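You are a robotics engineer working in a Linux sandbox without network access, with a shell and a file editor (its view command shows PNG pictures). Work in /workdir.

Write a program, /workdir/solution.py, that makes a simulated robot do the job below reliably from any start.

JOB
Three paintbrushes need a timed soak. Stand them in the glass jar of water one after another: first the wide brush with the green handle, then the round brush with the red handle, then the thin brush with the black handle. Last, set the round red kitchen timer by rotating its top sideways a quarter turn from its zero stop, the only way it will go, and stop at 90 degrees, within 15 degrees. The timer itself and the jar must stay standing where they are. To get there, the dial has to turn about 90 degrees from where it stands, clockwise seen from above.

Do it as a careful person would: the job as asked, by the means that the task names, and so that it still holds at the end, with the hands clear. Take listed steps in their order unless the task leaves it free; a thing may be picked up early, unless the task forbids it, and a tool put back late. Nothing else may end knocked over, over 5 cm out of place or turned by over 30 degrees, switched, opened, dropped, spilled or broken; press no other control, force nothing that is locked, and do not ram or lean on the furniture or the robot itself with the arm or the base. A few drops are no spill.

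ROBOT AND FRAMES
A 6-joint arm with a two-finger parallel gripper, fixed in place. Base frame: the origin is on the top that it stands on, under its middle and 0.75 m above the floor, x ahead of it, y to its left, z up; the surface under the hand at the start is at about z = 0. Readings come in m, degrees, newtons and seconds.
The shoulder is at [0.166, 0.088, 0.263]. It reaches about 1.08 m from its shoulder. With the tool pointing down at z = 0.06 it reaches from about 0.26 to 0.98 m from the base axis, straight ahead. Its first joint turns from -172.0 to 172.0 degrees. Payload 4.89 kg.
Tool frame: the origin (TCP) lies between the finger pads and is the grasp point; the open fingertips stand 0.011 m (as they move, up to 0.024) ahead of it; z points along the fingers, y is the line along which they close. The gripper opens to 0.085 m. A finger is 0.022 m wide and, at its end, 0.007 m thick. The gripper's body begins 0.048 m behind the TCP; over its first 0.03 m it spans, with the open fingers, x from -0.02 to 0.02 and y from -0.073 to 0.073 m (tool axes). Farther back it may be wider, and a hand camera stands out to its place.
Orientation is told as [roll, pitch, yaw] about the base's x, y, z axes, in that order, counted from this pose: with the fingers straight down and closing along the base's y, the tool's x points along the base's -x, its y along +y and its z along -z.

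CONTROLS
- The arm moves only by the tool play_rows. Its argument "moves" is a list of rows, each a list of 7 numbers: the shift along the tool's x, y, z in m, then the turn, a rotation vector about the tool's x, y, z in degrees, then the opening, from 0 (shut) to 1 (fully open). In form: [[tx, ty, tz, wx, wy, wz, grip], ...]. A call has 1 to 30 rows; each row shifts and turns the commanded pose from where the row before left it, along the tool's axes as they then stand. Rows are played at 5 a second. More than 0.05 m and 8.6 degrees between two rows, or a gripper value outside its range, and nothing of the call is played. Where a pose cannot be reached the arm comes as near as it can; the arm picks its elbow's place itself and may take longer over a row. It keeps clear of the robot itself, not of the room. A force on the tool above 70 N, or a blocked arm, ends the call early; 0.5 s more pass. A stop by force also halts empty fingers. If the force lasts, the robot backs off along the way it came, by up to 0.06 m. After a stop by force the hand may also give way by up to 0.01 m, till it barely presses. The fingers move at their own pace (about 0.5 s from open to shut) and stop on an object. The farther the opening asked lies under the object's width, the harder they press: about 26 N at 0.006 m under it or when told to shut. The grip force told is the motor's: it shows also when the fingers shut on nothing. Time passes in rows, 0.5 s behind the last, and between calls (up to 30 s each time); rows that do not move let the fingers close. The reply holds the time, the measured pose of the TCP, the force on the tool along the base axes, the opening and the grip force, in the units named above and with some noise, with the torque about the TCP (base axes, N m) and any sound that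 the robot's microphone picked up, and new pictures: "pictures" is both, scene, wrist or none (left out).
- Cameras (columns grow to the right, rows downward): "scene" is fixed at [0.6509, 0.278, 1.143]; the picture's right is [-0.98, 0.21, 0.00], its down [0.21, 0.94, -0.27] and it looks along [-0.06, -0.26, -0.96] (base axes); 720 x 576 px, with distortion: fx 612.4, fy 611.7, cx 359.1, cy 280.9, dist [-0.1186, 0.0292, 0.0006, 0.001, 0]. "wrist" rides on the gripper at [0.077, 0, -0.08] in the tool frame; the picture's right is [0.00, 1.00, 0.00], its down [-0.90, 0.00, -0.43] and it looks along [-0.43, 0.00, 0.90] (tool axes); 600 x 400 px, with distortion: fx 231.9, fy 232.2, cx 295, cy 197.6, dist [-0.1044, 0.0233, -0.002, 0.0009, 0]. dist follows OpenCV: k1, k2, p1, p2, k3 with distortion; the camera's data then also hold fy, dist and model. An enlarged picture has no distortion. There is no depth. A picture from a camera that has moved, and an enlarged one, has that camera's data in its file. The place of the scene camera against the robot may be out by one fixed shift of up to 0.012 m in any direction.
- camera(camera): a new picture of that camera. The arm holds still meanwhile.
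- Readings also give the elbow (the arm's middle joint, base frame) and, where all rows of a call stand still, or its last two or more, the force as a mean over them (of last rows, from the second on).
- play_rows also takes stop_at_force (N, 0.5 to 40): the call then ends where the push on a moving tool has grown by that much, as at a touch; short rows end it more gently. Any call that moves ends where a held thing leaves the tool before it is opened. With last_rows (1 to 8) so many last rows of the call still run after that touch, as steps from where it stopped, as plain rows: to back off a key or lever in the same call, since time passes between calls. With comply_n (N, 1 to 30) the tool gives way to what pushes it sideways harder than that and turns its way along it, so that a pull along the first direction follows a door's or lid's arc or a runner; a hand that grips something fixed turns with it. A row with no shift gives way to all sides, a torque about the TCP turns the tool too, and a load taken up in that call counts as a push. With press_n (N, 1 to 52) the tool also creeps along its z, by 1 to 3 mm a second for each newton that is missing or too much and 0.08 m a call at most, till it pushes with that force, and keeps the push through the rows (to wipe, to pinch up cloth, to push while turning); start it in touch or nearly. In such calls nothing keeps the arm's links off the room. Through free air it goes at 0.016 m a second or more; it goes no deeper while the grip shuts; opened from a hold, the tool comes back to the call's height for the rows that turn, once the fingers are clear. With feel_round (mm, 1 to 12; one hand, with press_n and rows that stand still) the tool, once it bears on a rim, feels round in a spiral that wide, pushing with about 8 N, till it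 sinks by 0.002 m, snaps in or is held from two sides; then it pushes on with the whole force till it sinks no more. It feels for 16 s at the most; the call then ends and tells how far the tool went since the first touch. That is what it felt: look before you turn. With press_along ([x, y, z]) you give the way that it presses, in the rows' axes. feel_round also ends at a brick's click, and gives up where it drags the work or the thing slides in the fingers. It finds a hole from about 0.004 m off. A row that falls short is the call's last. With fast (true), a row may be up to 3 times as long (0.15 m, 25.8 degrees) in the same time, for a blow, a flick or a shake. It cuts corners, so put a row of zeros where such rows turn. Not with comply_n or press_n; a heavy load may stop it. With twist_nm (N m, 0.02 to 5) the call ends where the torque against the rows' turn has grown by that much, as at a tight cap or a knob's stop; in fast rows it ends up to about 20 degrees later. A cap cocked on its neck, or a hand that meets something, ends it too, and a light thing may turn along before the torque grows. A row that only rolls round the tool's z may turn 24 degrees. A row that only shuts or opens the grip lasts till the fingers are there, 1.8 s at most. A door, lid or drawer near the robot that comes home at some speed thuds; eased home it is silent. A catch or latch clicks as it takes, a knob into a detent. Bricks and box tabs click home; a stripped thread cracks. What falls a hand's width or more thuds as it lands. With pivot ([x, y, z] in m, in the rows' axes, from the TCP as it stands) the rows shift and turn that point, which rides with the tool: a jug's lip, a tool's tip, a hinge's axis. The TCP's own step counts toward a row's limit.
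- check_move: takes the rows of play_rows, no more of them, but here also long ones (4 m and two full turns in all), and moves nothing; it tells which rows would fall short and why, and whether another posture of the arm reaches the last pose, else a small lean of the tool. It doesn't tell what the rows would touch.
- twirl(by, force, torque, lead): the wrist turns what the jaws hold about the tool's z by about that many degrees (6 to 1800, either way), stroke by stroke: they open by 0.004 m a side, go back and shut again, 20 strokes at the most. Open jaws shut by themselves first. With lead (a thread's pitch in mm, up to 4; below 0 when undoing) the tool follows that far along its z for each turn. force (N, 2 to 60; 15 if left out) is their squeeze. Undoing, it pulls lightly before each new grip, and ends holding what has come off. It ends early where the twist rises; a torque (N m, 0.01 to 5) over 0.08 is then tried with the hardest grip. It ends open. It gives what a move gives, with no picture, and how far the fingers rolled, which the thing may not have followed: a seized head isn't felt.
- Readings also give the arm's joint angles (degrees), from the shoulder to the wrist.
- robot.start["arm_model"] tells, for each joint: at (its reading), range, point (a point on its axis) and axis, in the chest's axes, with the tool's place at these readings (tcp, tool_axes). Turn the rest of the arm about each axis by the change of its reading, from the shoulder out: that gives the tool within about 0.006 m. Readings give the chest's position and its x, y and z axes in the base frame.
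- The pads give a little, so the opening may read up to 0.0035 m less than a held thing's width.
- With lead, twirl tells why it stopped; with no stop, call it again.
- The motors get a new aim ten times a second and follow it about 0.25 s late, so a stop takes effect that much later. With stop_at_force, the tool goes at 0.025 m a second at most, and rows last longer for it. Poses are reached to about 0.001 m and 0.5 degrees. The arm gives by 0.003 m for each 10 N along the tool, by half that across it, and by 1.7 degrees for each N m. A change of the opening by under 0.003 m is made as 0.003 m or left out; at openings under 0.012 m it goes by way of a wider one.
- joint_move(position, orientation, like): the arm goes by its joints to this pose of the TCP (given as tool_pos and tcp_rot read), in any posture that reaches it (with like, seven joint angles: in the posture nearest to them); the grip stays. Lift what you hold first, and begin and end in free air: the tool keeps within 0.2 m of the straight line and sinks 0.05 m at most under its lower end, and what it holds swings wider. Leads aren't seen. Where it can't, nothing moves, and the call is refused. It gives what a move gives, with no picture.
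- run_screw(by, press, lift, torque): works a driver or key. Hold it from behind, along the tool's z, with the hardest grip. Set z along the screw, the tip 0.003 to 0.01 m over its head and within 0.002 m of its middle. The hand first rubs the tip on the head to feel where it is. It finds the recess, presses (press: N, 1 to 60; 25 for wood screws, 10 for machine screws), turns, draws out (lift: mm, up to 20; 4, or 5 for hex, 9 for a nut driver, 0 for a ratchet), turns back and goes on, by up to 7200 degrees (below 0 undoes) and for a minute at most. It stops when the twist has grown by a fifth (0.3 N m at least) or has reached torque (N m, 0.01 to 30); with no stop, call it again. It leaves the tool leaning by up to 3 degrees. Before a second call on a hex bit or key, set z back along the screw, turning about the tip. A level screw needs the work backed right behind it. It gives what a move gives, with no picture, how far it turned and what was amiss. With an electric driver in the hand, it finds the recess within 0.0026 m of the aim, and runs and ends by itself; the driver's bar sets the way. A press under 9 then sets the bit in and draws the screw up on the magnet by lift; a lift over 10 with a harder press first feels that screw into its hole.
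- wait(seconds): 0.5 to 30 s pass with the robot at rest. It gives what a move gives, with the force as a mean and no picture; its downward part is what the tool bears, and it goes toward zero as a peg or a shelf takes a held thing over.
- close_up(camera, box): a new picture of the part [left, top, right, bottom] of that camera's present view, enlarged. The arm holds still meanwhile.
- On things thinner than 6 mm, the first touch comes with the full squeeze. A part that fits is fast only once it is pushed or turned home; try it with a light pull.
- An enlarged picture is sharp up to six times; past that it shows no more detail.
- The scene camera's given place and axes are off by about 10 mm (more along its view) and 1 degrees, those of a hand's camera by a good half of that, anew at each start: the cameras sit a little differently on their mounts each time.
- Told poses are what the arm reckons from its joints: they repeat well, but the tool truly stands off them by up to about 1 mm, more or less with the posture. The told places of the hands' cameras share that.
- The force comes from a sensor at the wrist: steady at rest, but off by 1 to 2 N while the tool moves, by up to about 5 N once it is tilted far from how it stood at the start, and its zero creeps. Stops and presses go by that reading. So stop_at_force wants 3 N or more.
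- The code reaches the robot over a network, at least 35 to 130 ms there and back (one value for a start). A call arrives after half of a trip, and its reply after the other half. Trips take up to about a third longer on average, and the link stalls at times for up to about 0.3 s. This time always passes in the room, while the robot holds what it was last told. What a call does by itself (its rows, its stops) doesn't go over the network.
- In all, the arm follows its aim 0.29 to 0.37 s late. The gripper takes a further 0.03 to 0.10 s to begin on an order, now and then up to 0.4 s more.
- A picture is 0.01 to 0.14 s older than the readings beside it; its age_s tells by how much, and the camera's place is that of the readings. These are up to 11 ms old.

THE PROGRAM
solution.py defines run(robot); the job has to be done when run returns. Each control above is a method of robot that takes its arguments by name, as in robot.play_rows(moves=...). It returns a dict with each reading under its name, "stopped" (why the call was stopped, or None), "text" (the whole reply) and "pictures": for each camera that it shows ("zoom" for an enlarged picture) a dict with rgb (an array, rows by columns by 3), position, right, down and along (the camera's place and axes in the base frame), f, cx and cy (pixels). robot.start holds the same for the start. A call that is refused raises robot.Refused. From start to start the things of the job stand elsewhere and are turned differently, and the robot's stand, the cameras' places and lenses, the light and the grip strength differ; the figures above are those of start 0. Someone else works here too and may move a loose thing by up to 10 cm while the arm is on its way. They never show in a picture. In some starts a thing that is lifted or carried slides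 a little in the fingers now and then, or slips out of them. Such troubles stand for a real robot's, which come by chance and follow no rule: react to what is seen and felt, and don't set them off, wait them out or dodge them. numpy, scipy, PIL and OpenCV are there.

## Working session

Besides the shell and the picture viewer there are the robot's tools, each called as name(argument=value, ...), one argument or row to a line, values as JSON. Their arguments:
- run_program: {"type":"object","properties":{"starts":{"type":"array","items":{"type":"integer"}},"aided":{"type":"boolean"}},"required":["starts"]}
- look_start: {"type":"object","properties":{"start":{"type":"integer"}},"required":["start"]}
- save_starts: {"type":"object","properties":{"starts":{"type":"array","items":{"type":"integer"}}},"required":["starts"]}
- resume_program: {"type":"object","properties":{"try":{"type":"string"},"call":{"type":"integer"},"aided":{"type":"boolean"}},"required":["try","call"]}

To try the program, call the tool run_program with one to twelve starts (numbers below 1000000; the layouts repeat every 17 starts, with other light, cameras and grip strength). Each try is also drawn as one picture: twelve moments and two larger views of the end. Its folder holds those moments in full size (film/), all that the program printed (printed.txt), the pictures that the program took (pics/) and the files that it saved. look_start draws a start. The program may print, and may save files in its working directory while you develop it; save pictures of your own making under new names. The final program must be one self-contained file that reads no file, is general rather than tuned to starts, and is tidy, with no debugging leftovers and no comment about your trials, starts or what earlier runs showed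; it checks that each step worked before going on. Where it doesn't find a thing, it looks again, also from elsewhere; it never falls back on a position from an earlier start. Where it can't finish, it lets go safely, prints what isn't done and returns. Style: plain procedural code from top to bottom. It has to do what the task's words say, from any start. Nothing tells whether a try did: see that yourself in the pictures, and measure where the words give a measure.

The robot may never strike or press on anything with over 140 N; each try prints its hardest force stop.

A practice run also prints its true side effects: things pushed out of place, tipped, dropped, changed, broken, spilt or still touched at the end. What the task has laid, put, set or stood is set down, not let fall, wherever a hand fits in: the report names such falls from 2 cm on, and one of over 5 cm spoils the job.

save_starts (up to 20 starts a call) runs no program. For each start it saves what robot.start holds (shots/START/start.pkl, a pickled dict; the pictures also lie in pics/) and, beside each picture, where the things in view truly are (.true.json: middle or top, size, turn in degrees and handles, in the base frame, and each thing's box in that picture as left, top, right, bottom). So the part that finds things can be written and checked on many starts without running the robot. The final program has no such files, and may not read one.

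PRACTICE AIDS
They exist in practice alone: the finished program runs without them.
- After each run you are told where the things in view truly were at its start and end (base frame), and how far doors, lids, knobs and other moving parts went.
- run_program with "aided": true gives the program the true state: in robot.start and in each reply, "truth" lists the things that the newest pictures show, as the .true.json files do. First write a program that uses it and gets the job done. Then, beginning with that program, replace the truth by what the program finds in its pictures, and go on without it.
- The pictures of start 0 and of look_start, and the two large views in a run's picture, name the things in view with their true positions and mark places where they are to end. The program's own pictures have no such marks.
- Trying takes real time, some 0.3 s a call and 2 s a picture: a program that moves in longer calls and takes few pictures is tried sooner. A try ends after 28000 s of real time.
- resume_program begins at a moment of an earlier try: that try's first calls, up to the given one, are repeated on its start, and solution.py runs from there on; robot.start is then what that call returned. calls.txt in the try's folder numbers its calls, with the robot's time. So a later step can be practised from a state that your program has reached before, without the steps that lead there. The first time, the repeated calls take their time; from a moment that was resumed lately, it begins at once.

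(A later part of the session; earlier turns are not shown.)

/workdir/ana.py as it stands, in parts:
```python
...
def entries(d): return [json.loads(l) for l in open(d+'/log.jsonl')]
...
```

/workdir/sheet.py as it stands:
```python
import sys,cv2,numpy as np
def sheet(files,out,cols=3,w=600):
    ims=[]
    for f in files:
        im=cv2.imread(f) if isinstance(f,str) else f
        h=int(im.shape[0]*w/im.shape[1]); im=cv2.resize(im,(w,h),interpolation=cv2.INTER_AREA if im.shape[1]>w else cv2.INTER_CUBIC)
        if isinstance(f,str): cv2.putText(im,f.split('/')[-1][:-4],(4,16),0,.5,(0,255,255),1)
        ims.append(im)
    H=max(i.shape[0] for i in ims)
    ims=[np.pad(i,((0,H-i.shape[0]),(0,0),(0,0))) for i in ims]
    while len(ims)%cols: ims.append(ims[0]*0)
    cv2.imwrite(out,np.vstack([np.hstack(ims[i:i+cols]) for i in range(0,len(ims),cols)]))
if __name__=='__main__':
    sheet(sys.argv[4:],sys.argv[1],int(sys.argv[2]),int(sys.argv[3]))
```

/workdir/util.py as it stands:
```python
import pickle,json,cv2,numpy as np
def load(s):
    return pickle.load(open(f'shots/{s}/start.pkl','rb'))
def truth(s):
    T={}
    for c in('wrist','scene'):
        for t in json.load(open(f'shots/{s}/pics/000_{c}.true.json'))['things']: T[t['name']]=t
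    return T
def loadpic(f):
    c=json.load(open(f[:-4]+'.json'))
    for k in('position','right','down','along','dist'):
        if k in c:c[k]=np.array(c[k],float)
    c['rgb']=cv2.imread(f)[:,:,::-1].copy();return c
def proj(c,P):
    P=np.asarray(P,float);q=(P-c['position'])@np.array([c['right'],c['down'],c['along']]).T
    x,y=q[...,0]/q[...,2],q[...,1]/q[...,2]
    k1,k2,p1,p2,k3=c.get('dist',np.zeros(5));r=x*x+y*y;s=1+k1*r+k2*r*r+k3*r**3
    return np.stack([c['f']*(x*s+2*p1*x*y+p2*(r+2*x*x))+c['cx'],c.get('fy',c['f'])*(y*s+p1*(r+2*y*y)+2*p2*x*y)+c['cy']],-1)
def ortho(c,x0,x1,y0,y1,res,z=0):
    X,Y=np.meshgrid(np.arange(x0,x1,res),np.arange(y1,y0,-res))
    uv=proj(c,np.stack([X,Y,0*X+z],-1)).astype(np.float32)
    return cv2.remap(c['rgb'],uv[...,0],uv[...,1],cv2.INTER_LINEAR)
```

```bash
cd /workdir && cat src/40_brush.py src/50_timer.py src/60_run.py
```

```text
# ---------------------------------------------------------------- brushes

OPEN_FOR_BRUSH = 0.036
OPEN_TO_LET_GO = 0.028
HOVER = 0.075


def grasp_pose(tip, way, grip):
    """Tool pose on a lying brush. `way` points to the bristles; grip is (distance from the tip, slant, camera side)."""
    reach, slant, side = grip
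    cos, sin = np.cos(np.radians(slant)), np.sin(np.radians(slant))
    axes = frame(side * (cos * way + sin * UP), sin * way - cos * UP)
    p = tip - reach * way - PINCH * axes[..., 2]
    p[..., 2] = FINGER_END * cos + FINGER_HALF * abs(sin) + 0.001
    return p, axes


def grip_of(held):
    """The grip that goes with a held brush's ends."""
    way = unit(held[0] - held[1])
    return dot(held[0] - PINCH * UP, way), np.clip(np.degrees(np.arcsin(way[2])), -45, 45), np.sign(way[0])


def hover_over(pose):
    p, axes = pose
    return p + HOVER * unit(UP - axes[..., 2]), axes


def grasp_cost(job, colour, tip, way, grip):
    """What speaks against a grip on a lying brush, other brushes under the fingers included."""
    p, axes = grasp_pose(tip, way, grip)
    cost = pose_cost(job, p, axes, OPEN_FOR_BRUSH) + pose_cost(job, *hover_over((p, axes)), OPEN_FOR_BRUSH)
    swept = (tip - grip[0] * way)[..., None, :] + np.linspace(-0.025, 0.025, 5)[:, None] * axes[..., None, :, 1]
    for other, ends in job["lying"].items():
        if other != colour:
            cost = cost + 30 * np.maximum(1 - segment_distance(swept, *ends).min(-1) / 0.028, 0)
    return cost


def standing_grips(colour):
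    """Grips from which a brush can be stood in the jar, each with its drawback."""
    return [((BRUSH_LENGTH[colour] - 0.047, slant, 1), abs(slant - 31) / 8) for slant in (30, 35, 25, 20)]


def ranked_grips(job, colour):
    """Grips on a lying brush, best first, each with whether it will do for standing the brush up."""
    tip, end = job["lying"][colour]
    choices = [(grip, drawback, True) for grip, drawback in standing_grips(colour)]
    flattest = 20 if colour == "black" else 0       # only a slanted finger's corner gets down to so thin a handle
    choices += [((reach, slant, side), 8 + abs(abs(slant) - flattest) / 10 + abs(reach - 0.08) * 40
                 + (side * slant < 0) + (side < 0), False)
                for reach in (0.06, 0.08, 0.1) for slant in range(-40, 41, 10) for side in (1, -1)]
    costs = [drawback + grasp_cost(job, colour, tip, unit(tip - end), grip) for grip, drawback, _ in choices]
    return [(choices[i][0], choices[i][2]) for i in np.argsort(costs) if np.isfinite(costs[i])]


def holds_brush(job):
    """Whether the brush that was picked up is still between the fingers."""
    if job["reply"]["finger_gap"] < 0.0015:
        job["held"] = None
    return job["held"] is not None


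def hover_over_brush(job, colour):
    """Bring the open hand over a brush and look, until the brush is where the hand is; gives the grip, or None."""
    for _ in range(4):
        tip, end = job["lying"][colour]
        for grip, will_do in ranked_grips(job, colour)[:6]:
            pose = grasp_pose(tip, unit(tip - end), grip)
            if travel(job, hover_over(pose), [pose]):
                break
        else:
            raise Trouble(f"the {TITLE[colour]} is out of reach")
        found = finds(look(job, "wrist"), colour, (tip + end) / 2, 0.14, 4)
        if not found or found[0][1] < ENOUGH[colour] - 0.15:
            return None
        job["lying"][colour] = found[0][0]
        if norm(job["lying"][colour] - (tip, end)).max() < 0.012:
            return grip, will_do
    return None


def look_at_held(job):
    tip, end = job["p"] + job["held"] @ job["axes"].T
    return look(job, "wrist", tip + 0.055 * unit(end - tip), 0.06)


def note_grip(job, colour):
    """See exactly how the brush lies in the shut hand, and note its markings; False if it isn't held as planned."""
    picture = look_at_held(job)
    held, score = fit_in_hand(job, job["held"], lambda tips, ends: brush_match(picture, colour, tips, ends, 0.09),
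                              np.arange(-0.06, 0.06, 0.002), [0])
    if score < 0.35 or norm(held[0] - job["held"][0]) > 0.012:
        return False
    job["held"] = held
    job["as gripped"] = held, markings(picture, colour, *(job["p"] + held @ job["axes"].T))
    return True


def follow_slip(job, colour):
    """See whether the brush has slid in the fingers; gives how far its tip has gone since the last look."""
    picture = look_at_held(job)
    gripped, marks = job["as gripped"]
    slides = [0] if colour == "black" else np.arange(-0.004, 0.021, 0.002)      # a plain handle doesn't show a slide
    held, score = fit_in_hand(job, gripped, lambda tips, ends: markings(picture, colour, tips, ends) @ marks,
                              slides, np.arange(-10, 41.0))
    if score < 0.3:
        return np.inf
    gone, job["held"] = norm(held[0] - job["held"][0]), held
    return gone


def pick_up(job, colour):
    """Take a brush from the table, if it is there; True if the grip will do for standing it in the jar."""
    set_gap(job, OPEN_FOR_BRUSH + 0.02)
    choice = hover_over_brush(job, colour)
    tip, end = job["lying"].pop(colour)
    if choice is None:
        return False
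    grip, will_do = choice
    p, axes = grasp_pose(tip, unit(tip - end), grip)
    job["gap"] = OPEN_FOR_BRUSH
    if move(job, [(hover_over((p, axes))[0] * 0.4 + p * 0.6, axes)], 0.02, stop_at_force=8):
        move(job, [(p + 0.008 * UP, axes), (p - 0.006 * UP, axes)], 0.003, stop_at_force=3)
    if job["p"][2] < p[2] + 0.008:      # the fingertips are on the table, and not on something else
        set_gap(job, 0.016)
        set_gap(job, 0.0)
        job["held"] = ((np.array([tip, end]) - job["p"]) @ job["axes"]) * (1, 0, 1)
    if holds_brush(job) and (not will_do or note_grip(job, colour)):
        move(job, [hover_over((job["p"], job["axes"]))], 0.015)
    else:
        let_go(job)
    return will_do


def let_go(job):
    """Open the fingers a little and draw them off the brush."""
    set_gap(job, OPEN_TO_LET_GO)
    job["held"] = None
    shift(job, HOVER * unit(UP - 2 * job["axes"][:, 2]), 0.015)


def ranked_beds(job, colour):
    """Bare places (tip, way) for the held brush from which it can be taken up by a better grip, best first."""
    length = BRUSH_LENGTH[colour]
    grid = level_grid(np.zeros(3), REACH, MAP_STEP)[::2, ::2]
    middles = grid[(job["bare around"][::2, ::2] > 0.04) & (norm(grid - SHOULDER) < 0.9)]
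    way = np.tile(heading(np.arange(0, 360, 15.0)), (len(middles), 1))
    tips = np.repeat(middles, 24, 0) + way * length / 2
    points = tips[:, None] - np.linspace(0, length, 9)[:, None] * way[:, None]
    room = np.min([job["bare around"][map_cells(points)[:2]], room_to(job, points) - 0.01]
                  + [segment_distance(points, *ends) for ends in job["lying"].values()], (0, 2))
    tips, way, room = tips[room > 0.03], way[room > 0.03], room[room > 0.03]
    cost = (grasp_cost(job, colour, tips, way, grip_of(job["held"]))
            + grasp_cost(job, colour, tips, way, standing_grips(colour)[0][0])
            + 3 * norm(tips - job["p"]) + 3 * norm(tips - job["places"]["jar"]) + 6 * np.maximum(1 - room / 0.09, 0))
    return [(tips[i], way[i]) for i in np.argsort(cost)[:8] if np.isfinite(cost[i])]


def lay_down(job, colour):
    """Lay the held brush on a bare part of the table, turned so that it can be taken up by a better grip."""
    for tip, way in ranked_beds(job, colour):
        pose = grasp_pose(tip, way, grip_of(job["held"]))
        if travel(job, hover_over(pose), [pose]) or not holds_brush(job):
            break
    else:
        raise Trouble(f"there is no free place to lay the {TITLE[colour]} down")
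    if not holds_brush(job):
        return
    p, axes = pose
    if move(job, [(p + 0.02 * UP, axes)], 0.005, stop_at_force=6):
        move(job, [(p - 0.006 * UP, axes)], 0.003, stop_at_force=4)
    shift(job, 0.002 * UP)
    job["lying"][colour] = np.array([tip, tip - BRUSH_LENGTH[colour] * way])
    let_go(job)


def entry_pose(held, foot, rise, spin):
    """Tool pose that puts the held brush's tip on the foot point with its handle along `rise`."""
    tip, end = held
    down = unit(tip - end)
    in_hand = frame(unit(UP - down[2] * down), down)
    across = heading(spin)
    axes = frame(unit(across - dot(across, rise)[..., None] * rise), -rise) @ in_hand.T
    return foot - axes @ tip, axes


def ranked_entries(job, colour, tried):
    """Ways to put the held brush in the jar, best first: (foot point, direction upward, spin about it)."""
    jar, radius = job["places"]["jar"], BRUSH_RADIUS[colour]
    disc = np.concatenate([np.zeros((1, 3)), heading(np.arange(0, 360, 45.0)) / 2, heading(np.arange(0, 360, 22.5))])
    foot = jar + JAR_FLOOR * UP + np.repeat(disc, len(disc), 0) * (JAR_BORE - 0.011)
    mouth = jar + JAR_HEIGHT * UP + np.tile(disc, (len(disc), 1)) * (JAR_BORE - radius - 0.007)
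    rise = unit(mouth - foot)
    points = foot[:, None] + np.linspace(0, 0.2, 41)[:, None] * rise[:, None]
    room = np.min([np.full(len(foot), 0.012)] + [segment_distance(points, *ends).min(1) - radius - BRUSH_RADIUS[other]
                                                  for other, ends in job["standing"].items()], 0)
    lean = np.degrees(np.arccos(rise[:, 2]))
    line_cost = 8 * (1 - room / 0.012) + abs(lean - 14) / 6 + 30 * norm((foot - jar)[:, :2]) + 70 * norm((mouth - jar)[:, :2])
    for earlier_foot, earlier_rise in tried:
        line_cost += 4 * np.maximum(1 - norm(points - earlier_foot - np.linspace(0, 0.2, 41)[:, None] * earlier_rise).mean(1) / 0.02, 0)
    overhang = jar + 0.08 * unit(rise * (1, 1, 0))       # a brush sinks the way it leans: keep it off the work to come
    for place in [job["places"]["timer"], *(end for _, end in job["lying"].values())]:
        line_cost += 4 * np.maximum(1 - norm(overhang - place) / 0.14, 0)
    best = np.repeat(np.argsort(line_cost)[:150], 24)
    foot, rise, spin = foot[best], rise[best], np.tile(np.arange(0, 360, 15.0), 150)
    p, axes = entry_pose(job["held"], foot, rise, spin)
    tilt = np.degrees(np.arccos(-axes[:, 2, 2]))
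    cost = line_cost[best] + tilt / 10 + np.abs(joints_for(p, axes)[0] - joints_for(job["p"], job["axes"])[0]).max(-1) / 150
    for back, weight in ((0, 1), (0.04, 0.3), (0.17, 0.3)):
        cost += weight * pose_cost(job, p + back * rise, axes, OPEN_TO_LET_GO)
    return [(foot[i], rise[i], spin[i]) for i in np.argsort(cost)[:8] if np.isfinite(cost[i])]


def stand_in_jar(job, colour):
    """Carry the held brush to the jar, lower it to the bottom and let go; False if it is dropped or still held."""
    tried = []
    for _ in range(5):
        for foot, rise, spin in ranked_entries(job, colour, tried):
            p, axes = entry_pose(job["held"], foot, rise, spin)
            if travel(job, (p + 0.17 * rise, axes), [(p, axes)]) or not holds_brush(job):
                break
        else:
            return False
        slip = follow_slip(job, colour) if holds_brush(job) else np.inf
        if slip > (0.03 if colour == "black" else 0.08):
            return False
        if slip > 0.007:
            continue
        p, axes = entry_pose(job["held"], foot, rise, spin)
        if move(job, [(p + 0.12 * rise, axes)], 0.02):
            move(job, [(p, axes)], 0.004, stop_at_force=3)
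        if not holds_brush(job):
            shift(job, 0.1 * rise, 0.015)
            return True
        if dot(job["p"] - p, rise) < 0.016:
            shift(job, 0.001 * rise)
            let_go(job)
            shift(job, 0.06 * UP)
            job["standing"][colour] = np.array([foot, foot + BRUSH_LENGTH[colour] * rise])
            return True
        move(job, [(p + 0.17 * rise, axes)], 0.015)
        tried.append((foot, rise))
        look_down_at(job, "jar", 0.3)
        if not holds_brush(job):
            return False
    return False


def soak(job, colour):
    """Get a brush to stand in the jar beside those that are there, and see that it does."""
    for _ in range(16):
        if colour not in job["lying"] and not locate(job, colour):
            look_into_jar(job, {*job["standing"], colour}, least=0.13)
            if colour in job["standing"]:
                return
            raise Trouble(f"the {TITLE[colour]} cannot be found")
        if pick_up(job, colour) and holds_brush(job) and stand_in_jar(job, colour):
            look_into_jar(job, {*job["standing"], colour})
            if colour in job["standing"]:
                return
        if holds_brush(job):
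            lay_down(job, colour)
    raise Trouble(f"the {TITLE[colour]} could not be stood in the jar")


# ---------------------------------------------------------------- timer

OPEN_FOR_TIMER = 0.02
TIMER_PRESS = 13.0      # newtons; the push keeps the timer's loose base from turning with its top
DIAL_GOAL = 91          # it runs back slowly by itself


def read_timer(job, facing):
    """Look at the timer from one side after another until the pointer on its base shows.

    Gives the pointer's azimuth (None if it stays hidden) and, for each azimuth, how well the digits fit a zero there.
    """
    set_gap(job, FULL_GAP)
    ink, pointer = np.zeros(360), None
    for swing in (0, 90, 180, 270):
        target = job["places"]["timer"] + BAND_FOOT * UP
        if view(job, target, 0.26, facing + swing, sight=34):
            side = timer_side(look(job, "wrist", target, 0.045), job["places"]["timer"])
            if side is not None:
                _, azimuths, ink[azimuths], red = side
                if red.max() > 0.4:
                    pointer = azimuths[round(np.average(np.arange(len(red)), weights=red > 0.7 * red.max()))]
                    break
    digits = np.concatenate([np.arange(-4, 5)] + [number + np.arange(-7, 8) for number in (60, 120, 240, 300)])
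    return pointer, ink[(np.arange(360)[:, None] + digits) % 360].sum(-1)


def dial_angle(before, now, turned):
    """How far the dial stands from its zero, by readings from before and after the hand has turned by `turned`."""
    zeros, angles = np.meshgrid(np.arange(360), np.arange(-5, round(turned) + 20))
    fit = now[1][(zeros - angles) % 360] - np.abs(angles - turned) / 40
    pointer = before[0] if now[0] is None else now[0]
    fit = fit + before[1][zeros] if pointer is None else np.where(zeros == pointer, fit, -np.inf)
    return angles.flat[fit.argmax()]


def dial_pose(job, facing, slant):
    """Tool pose with both fingertips on the middle of the timer's top."""
    cos, sin = np.cos(np.radians(slant)), np.sin(np.radians(slant))
    axes = frame(cos * heading(facing) + sin * UP, sin * heading(facing) - cos * UP)
    touch = np.array([-np.sign(slant) * FINGER_HALF, 0, FINGER_END])
    return job["places"]["timer"] + TIMER_HEIGHT * UP - axes @ touch, axes


def ranked_strokes(job, angle):
    """Strokes that turn the dial clockwise by the angle or an even part of it, best first: (facings, slant)."""
    now = joints_for(job["p"], job["axes"])[0]
    found = []
    for parts, slant, first in itertools.product((1, 2, 3), (0, 15, 25, 35, 45), np.arange(0, 360, 10.0)):
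        facings = first - np.linspace(0, angle / parts, int(abs(angle) / parts / 5) + 2)
        p, axes = dial_pose(job, facings, slant)
        q = joints_for(p, axes)[0]
        cost = pose_cost(job, p, axes, OPEN_FOR_TIMER, ("timer",)) + pose_cost(job, p + 0.04 * UP, axes, OPEN_FOR_TIMER)
        if np.isfinite(cost).all() and np.abs(np.diff(q, axis=0)).max() < 25:
            found.append((cost.max() + slant / 8 + 2 * parts + np.abs(q[0] - now).max() / 150, facings, slant))
    return [stroke[1:] for stroke in sorted(found, key=lambda f: f[0])]


def twist_dial(job, angle):
    """Press the fingertips on the timer's top and twist it clockwise; gives the angle that the hand went through."""
    set_gap(job, OPEN_FOR_TIMER)
    for facings, slant in ranked_strokes(job, angle)[:25]:
        stroke = list(zip(*dial_pose(job, facings, slant)))
        p, axes = stroke[0]
        if travel(job, (p + 0.04 * UP, axes), stroke[:1] + stroke[1::3] + stroke[-1:]):
            break
    else:
        raise Trouble("the timer is out of reach")
    (seen,), score = finds(look(job, "wrist"), "timer", job["places"]["timer"], 0.12, 2)[0]
    if score > 0.7 and norm((seen - job["places"]["timer"])[:2]) > 0.007:
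        look_down_at(job, "timer", 0.25)
        return 0.0
    move(job, [(p + 0.014 * UP, axes)], 0.015)
    move(job, [(p - 0.006 * UP, axes)], 0.003, stop_at_force=3)
    if abs(job["p"][2] - p[2]) > 0.005:     # the fingertips haven't met the flat of the top
        shift(job, 0.04 * UP, 0.01)
        look_down_at(job, "timer", 0.25)
        return 0.0
    press = dict(press_n=TIMER_PRESS, press_along=[float(v) for v in axes.T @ -UP])
    play(job, still_rows(job, 6), **press)
    before = azimuth(job["axes"][:, 1])
    play(job, rows_through(stroke[0], stroke[1:], job["gap"]) + still_rows(job, 2), **press)
    turned = (before - azimuth(job["axes"][:, 1]) + 180) % 360 - 180
    shift(job, 0.04 * UP, 0.01)
    return turned


def set_timer(job):
    """Turn the dial until it is read to stand a quarter turn from its zero."""
    look_down_at(job, "timer", 0.25)
    look_down_at(job, "timer", 0.25, azimuth(job["axes"][:, 0]) + 90)
    before = read_timer(job, azimuth(job["axes"][:, 0]))
    angle = 0.0
    for _ in range(3):
        for _ in range(6):
            if abs(DIAL_GOAL - angle) > 5:
                angle += twist_dial(job, DIAL_GOAL + 2 - angle)
        angle = dial_angle(before, read_timer(job, before[0] or 0), angle)
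        if abs(DIAL_GOAL - angle) <= 7:
            return
    raise Trouble(f"the dial stands at about {angle:.0f} degrees")


# ---------------------------------------------------------------- the job

def new_job(robot):
    """All that is known while working: the hand's state, the cameras, and where the things are."""
    cells = level_grid(np.zeros(3), REACH, MAP_STEP).shape[:2]
    job = {"robot": robot, "gap": FULL_GAP, "held": None, "bumps": 0, "lying": {}, "standing": {}, "places": {}, "seen at": [],
           "offset": {"scene": np.zeros(3), "wrist": np.zeros(3)}, "cameras": dict(robot.start["pictures"]),
           "to clutter": np.ones((*cells, MAP_LEVELS)), "bare around": np.zeros(cells)}
    note(job, robot.start)
    wrist = job["cameras"]["wrist"]
    job["cameras"]["wrist"] = dict(wrist, position=(wrist["position"] - job["p"]) @ job["axes"],
                                   **{axis: wrist[axis] @ job["axes"] for axis in CAMERA_AXES})
    return job


def stop_safely(job, colour):
    """Set down what is still held, and take the hand up."""
    if holds_brush(job):
        try:
            lay_down(job, colour)
        except Trouble:
            shift(job, -job["p"][2] * UP, 0.004, stop_at_force=3)
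            let_go(job)
    shift(job, max(0.25 - job["p"][2], 0) * UP, stop_at_force=10)


def run(robot):
    job = new_job(robot)
    colour, timer_set = None, False
    try:
        survey(job)
        for _ in range(6):
            waiting = [colour for colour in ORDER if colour not in job["standing"]]
            if waiting:
                colour = waiting[0]
                soak(job, colour)
            elif not timer_set:
                set_timer(job)
                timer_set = True
                look_into_jar(job, ORDER)
    except (Trouble, robot.Refused) as trouble:
        print(f"Stopped: {trouble}.")
        stop_safely(job, colour)
    undone = [f"the {TITLE[colour]} is not in the jar" for colour in ORDER if colour not in job["standing"]]
    undone += [] if timer_set else ["the timer is not set"]
    print("Not done: " + "; ".join(undone) + "." if undone else "Done: three brushes soak and the timer is set.")
```

```bash
cd /workdir && cat src/dev_spy.py src/dev_tail.py ana.py show.py build.sh; ls runs/016_start9 runs/016_start9/pics | head -40
```

```text
# ================= dev logger
import json,sys
NAME={'green':'wide brush','red':'round brush','black':'liner brush'}
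KEEP=set(NAME.values())|{'rinse jar','dial','kitchen timer'}
TR={}
LOG=open('log.jsonl','w')
def log(*a): print(json.dumps({'msg':' '.join(str(x) for x in a)}),file=LOG,flush=True)
class Spy:
    def __init__(s,r): s.r=r;s.start=r.start;s.Refused=r.Refused;s.n=0;s.rec('start',{},r.start)
    def rec(s,name,k,rep):
        tr={t['name']:t for t in rep.get('truth',[]) if t['name'] in KEEP};TR.update(tr)
        f=sys._getframe(2);stack=[]
        while f and f.f_code.co_name!='<module>':
            stack.append(f.f_code.co_name);f=f.f_back
        e={'n':s.n,'call':name,'stack':stack,'rows':len(k.get('moves',[])),'args':{a:b for a,b in k.items() if a!='moves'},'truth':tr,'pics':list(rep.get('pictures',{}))}
        e.update({a:b for a,b in rep.items() if a in('clock','tool_pos','tcp_rot','contact_force','moment','finger_gap','finger_force','stopped','joint angles')})
        known=('clock','tool_pos','tcp_rot','contact_force','moment','finger_','joint','elbow','chest','mean force','every row')
        e['text']=' | '.join(l for l in rep.get('text','').split('\n') if not l.startswith(known))
        print(json.dumps(e,default=lambda o:o.tolist()),file=LOG,flush=True)
    def __getattr__(s,name):
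        def f(**k):
            rep=getattr(s.r,name)(**k);s.n+=1;s.rec(name,k,rep);return rep
        return f
def _wrap(name,fmt):
    f=globals()[name]
    def g(*a,**k):
        r=f(*a,**k)
        try: log(name,fmt(a,r))
        except Exception as e: log(name,'logerr',e)
        return r
    globals()[name]=g
_r=lambda v,k=1000:np.round(np.array(v,float)*k).astype(int).tolist()
def _true_ends(c):
    t=TR[NAME[c]];L=BRUSH_LENGTH[c];m=np.array(t['centre']);s=np.clip((t['foot_top_z'][1]-t['foot_top_z'][0]-2*BRUSH_RADIUS[c]*.9)/L,0,1)
    if s<.1:s=0
    u=heading(t['yaw'])*np.sqrt(1-s*s)-UP*s
    return np.array([m+u*L/2,m-u*L/2])
def _err(job,n):
    if n in ORDER: return _r(norm(job['lying'][n]-_true_ends(n)).max()) if n in job['lying'] and NAME[n] in TR else None
    k={'jar':'rinse jar','timer':'dial'}[n]
    return _r(norm((job['places'][n]-TR[k]['centre'])[:2])) if n in job['places'] and k in TR else None
_wrap('search',lambda a,r:(a[1],a[2],r,_err(a[0],a[1])))
_wrap('finds',lambda a,r:(a[1],[_r(s,100) for _,s in r[:4]]))
_wrap('locate',lambda a,r:(a[1],r))
_wrap('calibrate',lambda a,r:(_r(a[0]['offset']['wrist']),_r(a[0]['offset']['scene']),_err(a[0],'jar')))
_wrap('look_down_at',lambda a,r:(a[1],_err(a[0],a[1])))
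_wrap('hover_over_brush',lambda a,r:(a[1],r and (_r(r[0][0]),r[0][1:],r[1]),_err(a[0],a[1])))
_wrap('pick_up',lambda a,r:(a[1],_r(a[0]['reply']['finger_gap'],10000)/10))
_wrap('lay_down',lambda a,r:a[1])
_C=[None]
_wrap('fit_in_hand',lambda a,r:(_r(r[1],100),_r(r[0][0]-a[1][0]),min((_r(norm(r[0].mean(0)-(TR[n]['centre']-a[0]['p'])@a[0]['axes'])) for n in NAME.values() if n in TR),default='')))
_mt=map_table
def map_table(job):
    _mt(job);np.savez_compressed('map.npz',c=job['to clutter'].astype(np.float16),b=job['bare around'],lying=np.array([job['lying'][c] for c in ORDER]),places=np.array([job['places'][c] for c in('jar','timer')]))
_wrap('standing_brush',lambda a,r:(a[1],_r(r[1],100),_r(norm(r[0]+at_height(TR['rinse jar']['centre'],0)-_true_ends(a[1]))) if NAME[a[1]] in TR else ''))
_wrap('ranked_entries',lambda a,r:(len(a[2]),len(r)))
_wrap('timer_side',lambda a,r:r and (_r(r[3].max(),100),_r(norm((r[0]-TR['dial']['centre'])[:2]),10000)/10 if 'dial' in TR else ''))
_wrap('read_timer',lambda a,r:(r[0],int(r[1].argmax()),_r(r[1].max(),1)))
_wrap('dial_angle',lambda a,r:(int(r),_r(a[2],1),TR.get('dial',{}).get('now')))
_wrap('twist_dial',lambda a,r:_r(r,1))
_run=run
def run(robot): _run(Spy(robot))
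import json,sys,glob,re,numpy as np
from scipy.spatial.transform import Rotation
def entries(d): return [json.loads(l) for l in open(d+'/log.jsonl')]
def axes(e): return Rotation.from_euler('xyz',e['tcp_rot'],degrees=True).as_matrix()@np.diag([-1.,1,-1])
SHORT={'hover_over_brush':'hov','look_down_at':'dn','standing_brush':'st','fit_in_hand':'held','pick_up':'pick','ranked_entries':'ent','calibrate':'cal','timer_side':'side','green':'G','red':'R','black':'B','True':'T','False':'F'}
def summary(d,hide):
    E=entries(d);last={};out=[];held=None;nchk=0
    for e in E:
        if 'msg' in e:
            m=e['msg'].replace('np.float64','').replace('np.int64','')
            if re.match(hide,m): continue
            for a,b in SHORT.items(): m=re.sub(r'\b'+a+r'\b',b,m)
            out.append(m[:110].replace('(','').replace(')',''));continue
        if e['call']=='check_move':
            nchk+=bool(e['text']);continue
        e['text']=' | '.join(x for x in e['text'].split(' | ') if not x.startswith('stops so far'))
        st=[s for s in e['stack'] if s not in('play','move','g','shift')][:2]
        if e['text'] and 'changed by as much' not in e['text'] and e['call']=='play_rows': out.append(f"[{e['n']} {st} {e['text'][:90]}]")
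        if 'tool_pos' not in e: continue
        for n,t in e['truth'].items():
            c=np.array(t['centre']);ih=(c-e['tool_pos'])@axes(e)
            if n in last:
                c0,ih0,g0=last[n]
                closed=g0<.015 and e['finger_gap']<.015 and np.linalg.norm(ih0)<.1 and 'brush' in n and abs(ih0[1])<.006
                if closed and np.linalg.norm(ih-ih0)>.004: out.append(f"<{e['n']} {st[0]} SLIP {n[:5]} {np.round(ih0*1000).astype(int).tolist()}>{np.round(ih*1000).astype(int).tolist()} z{c[2]} g{e['finger_gap']}>")
                elif g0>=.015 and np.linalg.norm(c-c0)>.008 and n!='dial' and not (c[2]>.05 and 'let_go' in st): out.append(f"<{e['n']} {st} MOVED {n[:5]} {np.round((c-c0)*1000).astype(int).tolist()} dist {np.linalg.norm(ih):.2f}>")
            last[n]=(c,ih,e['finger_gap'])
    print(d[5:],'rej',nchk,';'.join(out).replace(', ',',').replace("'",''))
if __name__=='__main__':
    hide=r"finds|HELD|look_down_at \('\w+', [0-7]\)|search \('\w+', 'scene', True, [12]?\d\)|ranked_entries \(0, 8"
    for d in sys.argv[1:]:
        if d.startswith('-'): hide=d[1:] or 'zzz' if not d.startswith('-+') else hide+'|'+d[2:]
        else: summary(d.rstrip('/'),hide)
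import sys
from ana import *
d=sys.argv[1];a,b=int(sys.argv[2]),int(sys.argv[3]);nm=sys.argv[4] if len(sys.argv)>4 else 'zzz'
for e in entries(d):
    if 'n' in e and a<=e['n']<=b:
        if 'tool_pos' not in e: 
            if e['call']=='check_move' and e['text']: print(e['n'],e['text'][:150])
            continue
        ex=''
        for n,t in e['truth'].items():
            if n.startswith(nm): ex+=f" ih{np.round((np.array(t['centre'])-e['tool_pos'])@axes(e)*1000).astype(int).tolist()} y{t.get('yaw')} t{t.get('tilt')} {t.get('foot_top_z')}"
        print(str((e['n'],[s for s in e['stack'] if s not in('play','move')][0],e['rows'],e['clock'],e['tool_pos'],e['tcp_rot'],'F',e['contact_force'],e['finger_gap'],e['finger_force'],(e['stopped'] or '')[11:48],ex)).replace(', ',',').replace("'",''))
#!/bin/sh
cd /workdir
if [ "$1" = final ]; then cat src/[0-9]*.py > solution.py; else cat src/[0-9]*.py src/dev_spy.py src/dev_tail.py > solution.py; fi
python3 -m py_compile solution.py
runs/016_start9:
calls.txt
film
film.png
log.jsonl
map.npz
pics
printed.txt
solution.py

runs/016_start9/pics:
000_scene.json
000_scene.png
000_wrist.json
000_wrist.png
001_zoom.json
001_zoom.png
002_zoom.json
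002_zoom.png
003_zoom.json
003_zoom.png
004_zoom.json
004_zoom.png
005_zoom.json
005_zoom.png
006_zoom.json
006_zoom.png
007_zoom.json
007_zoom.png
009_zoom.json
009_zoom.png
010_zoom.json
010_zoom.png
012_zoom.json
012_zoom.png
013_zoom.json
013_zoom.png
014_zoom.json
014_zoom.png
019_zoom.json
```

```bash
cd /workdir && python3 ana.py runs/016_start9 | cut -c1-5000; echo; python3 ana.py runs/016_start3 | cut -c1-5000
```

```text
016_start9 rej 1 search B,scene,T,210;cal [-4,-3,9],[-2,9,0],0;hov G,100,0,-1,F,3;pick G,11.5;lay_down G;hov G,138,20,1,T,2;held 101,[0,1,0],2;pick G,9.0;held 90,[1,-1,1],1;st G,40,[5,3];hov R,80,-10,1,F,2;pick R,9.0;lay_down R;hov R,128,20,1,T,2;held 83,[-33,-1,-12],37;pick R,28.2;locate R,T;hov R,128,20,1,T,3;held 84,[-32,0,-12],37;pick R,28.2;locate R,T;hov R,128,20,1,T,3;held 83,[-34,-1,-12],38;pick R,28.2;locate R,T;hov R,128,20,1,T,3;held 83,[-33,-1,-12],37;pick R,28.2;locate R,T;hov R,128,20,1,T,4;held 84,[-33,-1,-12],38;pick R,28.2;locate R,T;hov R,128,20,1,T,3;held 83,[-33,-1,-12],38;pick R,28.2;locate R,T;hov R,128,20,1,T,2;held 83,[-33,-1,-12],37;pick R,28.2;locate R,T;hov R,128,20,1,T,3;held 83,[-33,-1,-12],38;pick R,28.2;locate R,T;hov R,128,20,1,T,3;held 83,[-32,0,-12],37;pick R,28.2;locate R,T;hov R,128,20,1,T,3;held 85,[-32,0,-12],37;pick R,28.2;locate R,T;hov R,128,20,1,T,3;held 81,[-33,-1,-12],38;pick R,28.2;locate R,T;hov R,128,20,1,T,3;held 84,[-32,1,-12],37;pick R,28.2;locate R,T;hov R,128,20,1,T,3;held 84,[-32,-1,-12],37;pick R,28.2;locate R,T;hov R,128,20,1,T,2;held 81,[-33,-2,-12],37;pick R,28.2;locate R,T;hov R,128,20,1,T,2;held 81,[-17,-1,-6],20;pick R,28.2

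016_start3 rej 0 cal [2,-3,17],[6,6,0],1;hov G,80,0,1,F,3;<53 [pick_up,soak] MOVED wide  [-55,40,0] dist 0.09>;[55 [set_gap,pick_up] stopped in row 2: the force on the tool passed its limit at 70 N (the readings are from af];<56 [set_gap,pick_up] MOVED wide  [6,8,0] dist 0.08>;pick G,9.1;lay_down G;hov G,138,20,1,T,5;held 91,[0,0,0],5;pick G,8.4;held 96,[2,0,0],4;st G,61,[4,2];hov R,60,0,1,F,2;pick R,8.4;lay_down R;hov R,128,30,1,T,1;held 76,[2,-2,1],0;pick R,6.5;held 90,[2,0,-2],1;st G,61,[6,5];st R,52,[3,3];hov B,128,25,1,T,1;held 89,[0,2,0],2;pick B,3.6;held 63,[2,-1,-4],3;st G,60,[4,4];st R,53,[3,3];st B,20,[12,10];side 6,0.7;side 7,0.6;side 7,0.7;side 169,1.2;read_timer 42,42,29;twist_dial 93;side 172,0.6;read_timer 40,130,13;dial_angle 90,93,89.5;st G,60,[4,4];st R,53,[3,3];st B,24,[44,88]
```

```bash
cd /workdir && cat > tmp/vmap.py <<'E'
import sys,numpy as np,cv2
outs=[]
for d in sys.argv[1:]:
    m=np.load(d+'/map.npz');c=m['c'].astype(float);b=m['b']
    h=(c==0).sum(-1)*0.01
    im=np.zeros(h.shape+(3,),np.uint8)
    im[...,1]=np.where(b>0,60+np.clip(b/0.1,0,1)*150,0)
    im[h>0]=np.stack([np.where(h>=.195,255,0),np.zeros_like(h),80+np.clip(h/.2,0,1)*175],-1)[h>0]
    S=3;im=cv2.resize(im,None,fx=S,fy=S,interpolation=cv2.INTER_NEAREST)
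    P=lambda p:(int((p[0]+1.15)*100*S),int((p[1]+1.15)*100*S))
    for (t,e),col in zip(m['lying'],[(0,255,0),(80,80,255),(0,0,0)]):
        cv2.line(im,P(t),P(e),col,2);cv2.circle(im,P(t),3,(255,255,255),-1)
    for p in m['places']: cv2.circle(im,P(p),10,(255,255,0),2)
    cv2.circle(im,P((.06,0)),18,(255,255,255),1)
    outs.append(im[::-1,int(.75*100*S):])
cv2.imwrite('tmp/map.png',np.concatenate(outs,1))
E
python3 tmp/vmap.py runs/016_start9 runs/016_start3
```

```text
(no output)
```

View /workdir/tmp/map.png

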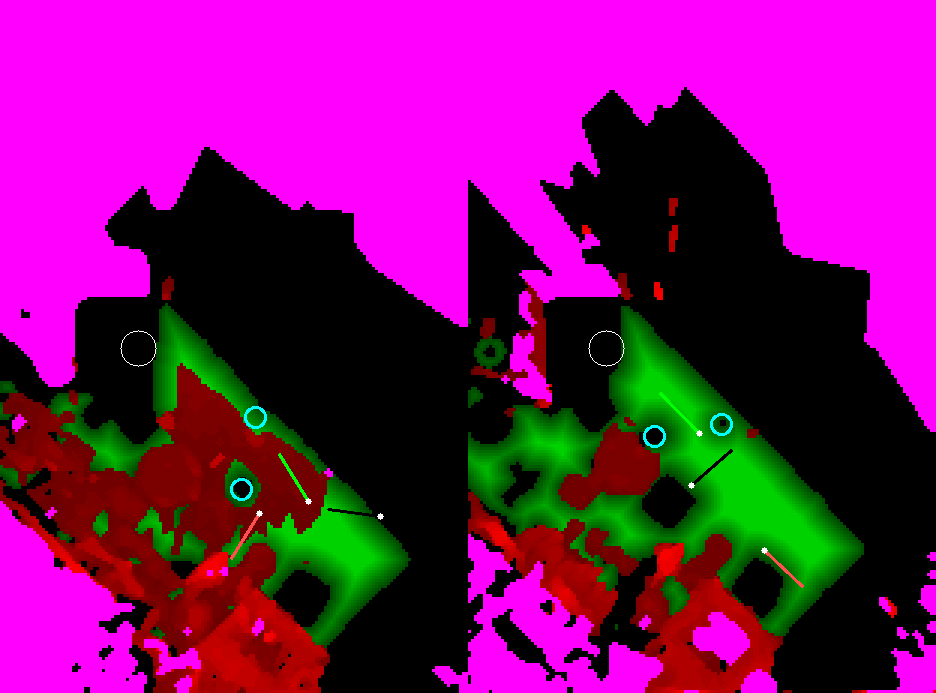

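```bash
cd /workdir && python3 - <<'E'
from ana import *
for e in entries('runs/016_start9'):
    if 'n' in e and e['pics'] and 'note_grip' in e['stack']: print(e['n'],e['pics'],end='; ')
E
ls runs/016_start9/pics | grep png | tr '\n' ' ' | cut -c1-1500; cat data.py
```

```text
83 ['zoom']; 126 ['zoom']; 139 ['zoom']; 152 ['zoom']; 165 ['zoom']; 178 ['zoom']; 191 ['zoom']; 204 ['zoom']; 217 ['zoom']; 230 ['zoom']; 243 ['zoom']; 256 ['zoom']; 269 ['zoom']; 282 ['zoom']; 295 ['zoom']; 308 ['zoom']; 000_scene.png 000_wrist.png 001_zoom.png 002_zoom.png 003_zoom.png 004_zoom.png 005_zoom.png 006_zoom.png 007_zoom.png 009_zoom.png 010_zoom.png 012_zoom.png 013_zoom.png 014_zoom.png 019_zoom.png 024_zoom.png 028_zoom.png 029_scene.png 035_wrist.png 037_wrist.png 043_wrist.png 045_wrist.png 050_wrist.png 052_wrist.png 058_wrist.png 060_wrist.png 064_wrist.png 067_wrist.png 072_wrist.png 094_wrist.png 101_zoom.png 105_zoom.png 119_zoom.png 122_zoom.png 127_wrist.png 145_wrist.png 151_zoom.png 154_scene.png 155_zoom.png 159_wrist.png 165_zoom.png 168_scene.png 169_zoom.png 173_wrist.png 179_zoom.png 182_scene.png 183_zoom.png 187_wrist.png 193_zoom.png 196_scene.png 197_zoom.png 201_wrist.png 207_zoom.png 210_scene.png 211_zoom.png 215_wrist.png 220_zoom.png 224_scene.png 225_zoom.png 229_wrist.png 235_zoom.png 238_scene.png 239_zoom.png 243_wrist.png 248_zoom.png 252_scene.png 253_zoom.png 257_wrist.png 262_zoom.png 266_scene.png 267_zoom.png 271_wrist.png 276_zoom.png 279_scene.png 280_zoom.png 284_wrist.png 289_zoom.png 292_scene.png 293_zoom.png 297_wrist.png 302_zoom.png 305_scene.png 306_zoom.png 310_wrist.png 315_zoom.png 318_scene.png 319_zoom.png 323_wrist.png 328_zoom.png 331_scene.png 332_zoom.png 336_wrist.png 341_zoom.png 
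"""dev: pictures of a run with the truth known at that time"""
import json,glob,os,numpy as np,cv2
from util import *
from ana import entries,axes
NAME={'green':'wide brush','red':'round brush','black':'liner brush'}
LEN={'green':.185,'red':.175,'black':.175};RAD={'green':.006,'red':.0045,'black':.0025}
def ends(t,c):
    L=LEN[c];m=np.array(t['centre']);s=np.clip((t['foot_top_z'][1]-t['foot_top_z'][0]-2*RAD[c]*.9)/L,0,1)
    if s<.1:s=0
    a=np.radians(t['yaw']);u=np.array([np.cos(a),np.sin(a),0])*np.sqrt(1-s*s)-np.array([0,0,s])
    return m+u*L/2,m-u*L/2
def pictures(d):
    """yield (entry, kind, file, truth so far, last entry with pose)"""
    files=sorted(glob.glob(d+'/pics/*.png'));i=0;T={};pose=None
    for e in entries(d):
        if 'n' not in e: continue
        T=dict(T,**e['truth'])
        if 'tool_pos' in e: pose=e
        for k in sorted(e['pics']):
            yield e,k,files[i],T,pose
            i+=1
```

```bash
cd /workdir && python3 sheet.py tmp/s.png 2 1300 runs/016_start9/pics/145_wrist.png runs/016_start9/pics/151_zoom.png runs/016_start9/pics/154_scene.png runs/016_start9/pics/155_zoom.png; python3 show.py runs/016_start9 112 132 round
```

```text
(112,follow,8,193.9,[0.627,-0.6457,0.1004],[-0.2,-9.8,-165.1],F,[-0.5,0.3,0.8],0.009,11.5,, ih[-6,0,23] y15.0 t3 [0.072,0.085])
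(113,lay_down,12,197.0,[0.6202,-0.6478,0.0474],[-0.2,-9.7,-165.0],F,[0.0,1.0,0.2],0.009,11.5,, ih[-5,0,23] y15.0 t3 [0.019,0.032])
(114,lay_down,10,199.5,[0.6196,-0.6474,0.0261],[0.2,-10.1,-165.1],F,[0.2,0.9,1.6],0.009,11.6,row 9: the force on the tool changed , ih[-5,0,23] y15.0 t3 [-0.002,0.01])
(115,shift,2,200.7,[0.6198,-0.6473,0.0281],[0.2,-10.1,-165.1],F,[-0.6,0.7,0.4],0.009,11.7,, ih[-5,0,23] y15.0 t3 [0.0,0.012])
(116,set_gap,3,202.2,[0.6198,-0.6473,0.0281],[0.2,-10.1,-165.1],F,[-0.8,0.9,0.4],0.0282,0.1,, ih[-5,0,25] y15.0 t1 [-0.002,0.011])
(117,shift,6,204.1,[0.6278,-0.6453,0.1026],[0.2,-10.1,-165.1],F,[-0.4,-0.1,1.2],0.0282,0.1,, ih[0,0,100] y15.0 t1 [-0.002,0.011])
(118,set_gap,3,205.6,[0.6278,-0.6453,0.1025],[0.2,-10.1,-165.1],F,[0.0,0.1,0.9],0.056,0.1,, ih[0,0,100] y15.0 t1 [-0.002,0.011])
(120,follow,6,207.7,[0.5517,-0.6659,0.1016],[0.0,20.0,-164.9],F,[-1.0,-0.8,0.7],0.056,0.1,, ih[24,0,113] y15.0 t1 [-0.002,0.011])
(122,pick_up,4,211.2,[0.5577,-0.6639,0.0565],[0.0,20.0,-164.5],F,[-0.9,-0.6,0.4],0.0358,0.1,, ih[34,1,68] y15.0 t1 [-0.002,0.011])
(123,pick_up,14,214.6,[0.5628,-0.6628,0.0255],[0.0,20.0,-164.9],F,[-1.5,-0.8,1.2],0.0358,0.0,row 14: the force on the tool changed, ih[40,0,37] y15.0 t1 [-0.002,0.011])
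(124,set_gap,3,216.7,[0.5627,-0.6628,0.0266],[0.0,20.0,-164.9],F,[-1.4,0.6,3.9],0.0163,0.5,, ih[39,0,38] y15.0 t1 [-0.002,0.011])
(125,set_gap,3,218.4,[0.5627,-0.663,0.0267],[0.0,20.0,-164.9],F,[-1.3,-0.1,3.7],0.0064,22.3,, ih[39,0,38] y15.0 t1 [-0.002,0.011])
(127,set_gap,3,220.1,[0.5626,-0.6631,0.0261],[0.0,20.0,-164.9],F,[-1.5,-1.3,2.1],0.0282,0.0,, ih[40,0,38] y15.0 t1 [-0.002,0.011])
(128,shift,6,222.0,[0.5462,-0.6672,0.0983],[0.0,20.0,-164.9],F,[-1.1,-0.7,0.1],0.0282,0.0,, ih[31,0,112] y15.0 t1 [-0.002,0.011])
(131,set_gap,3,227.0,[0.5463,-0.6672,0.0982],[0.0,20.0,-164.9],F,[-1.0,-0.2,-0.1],0.056,0.0,, ih[31,0,111] y15.0 t1 [-0.002,0.011])
```

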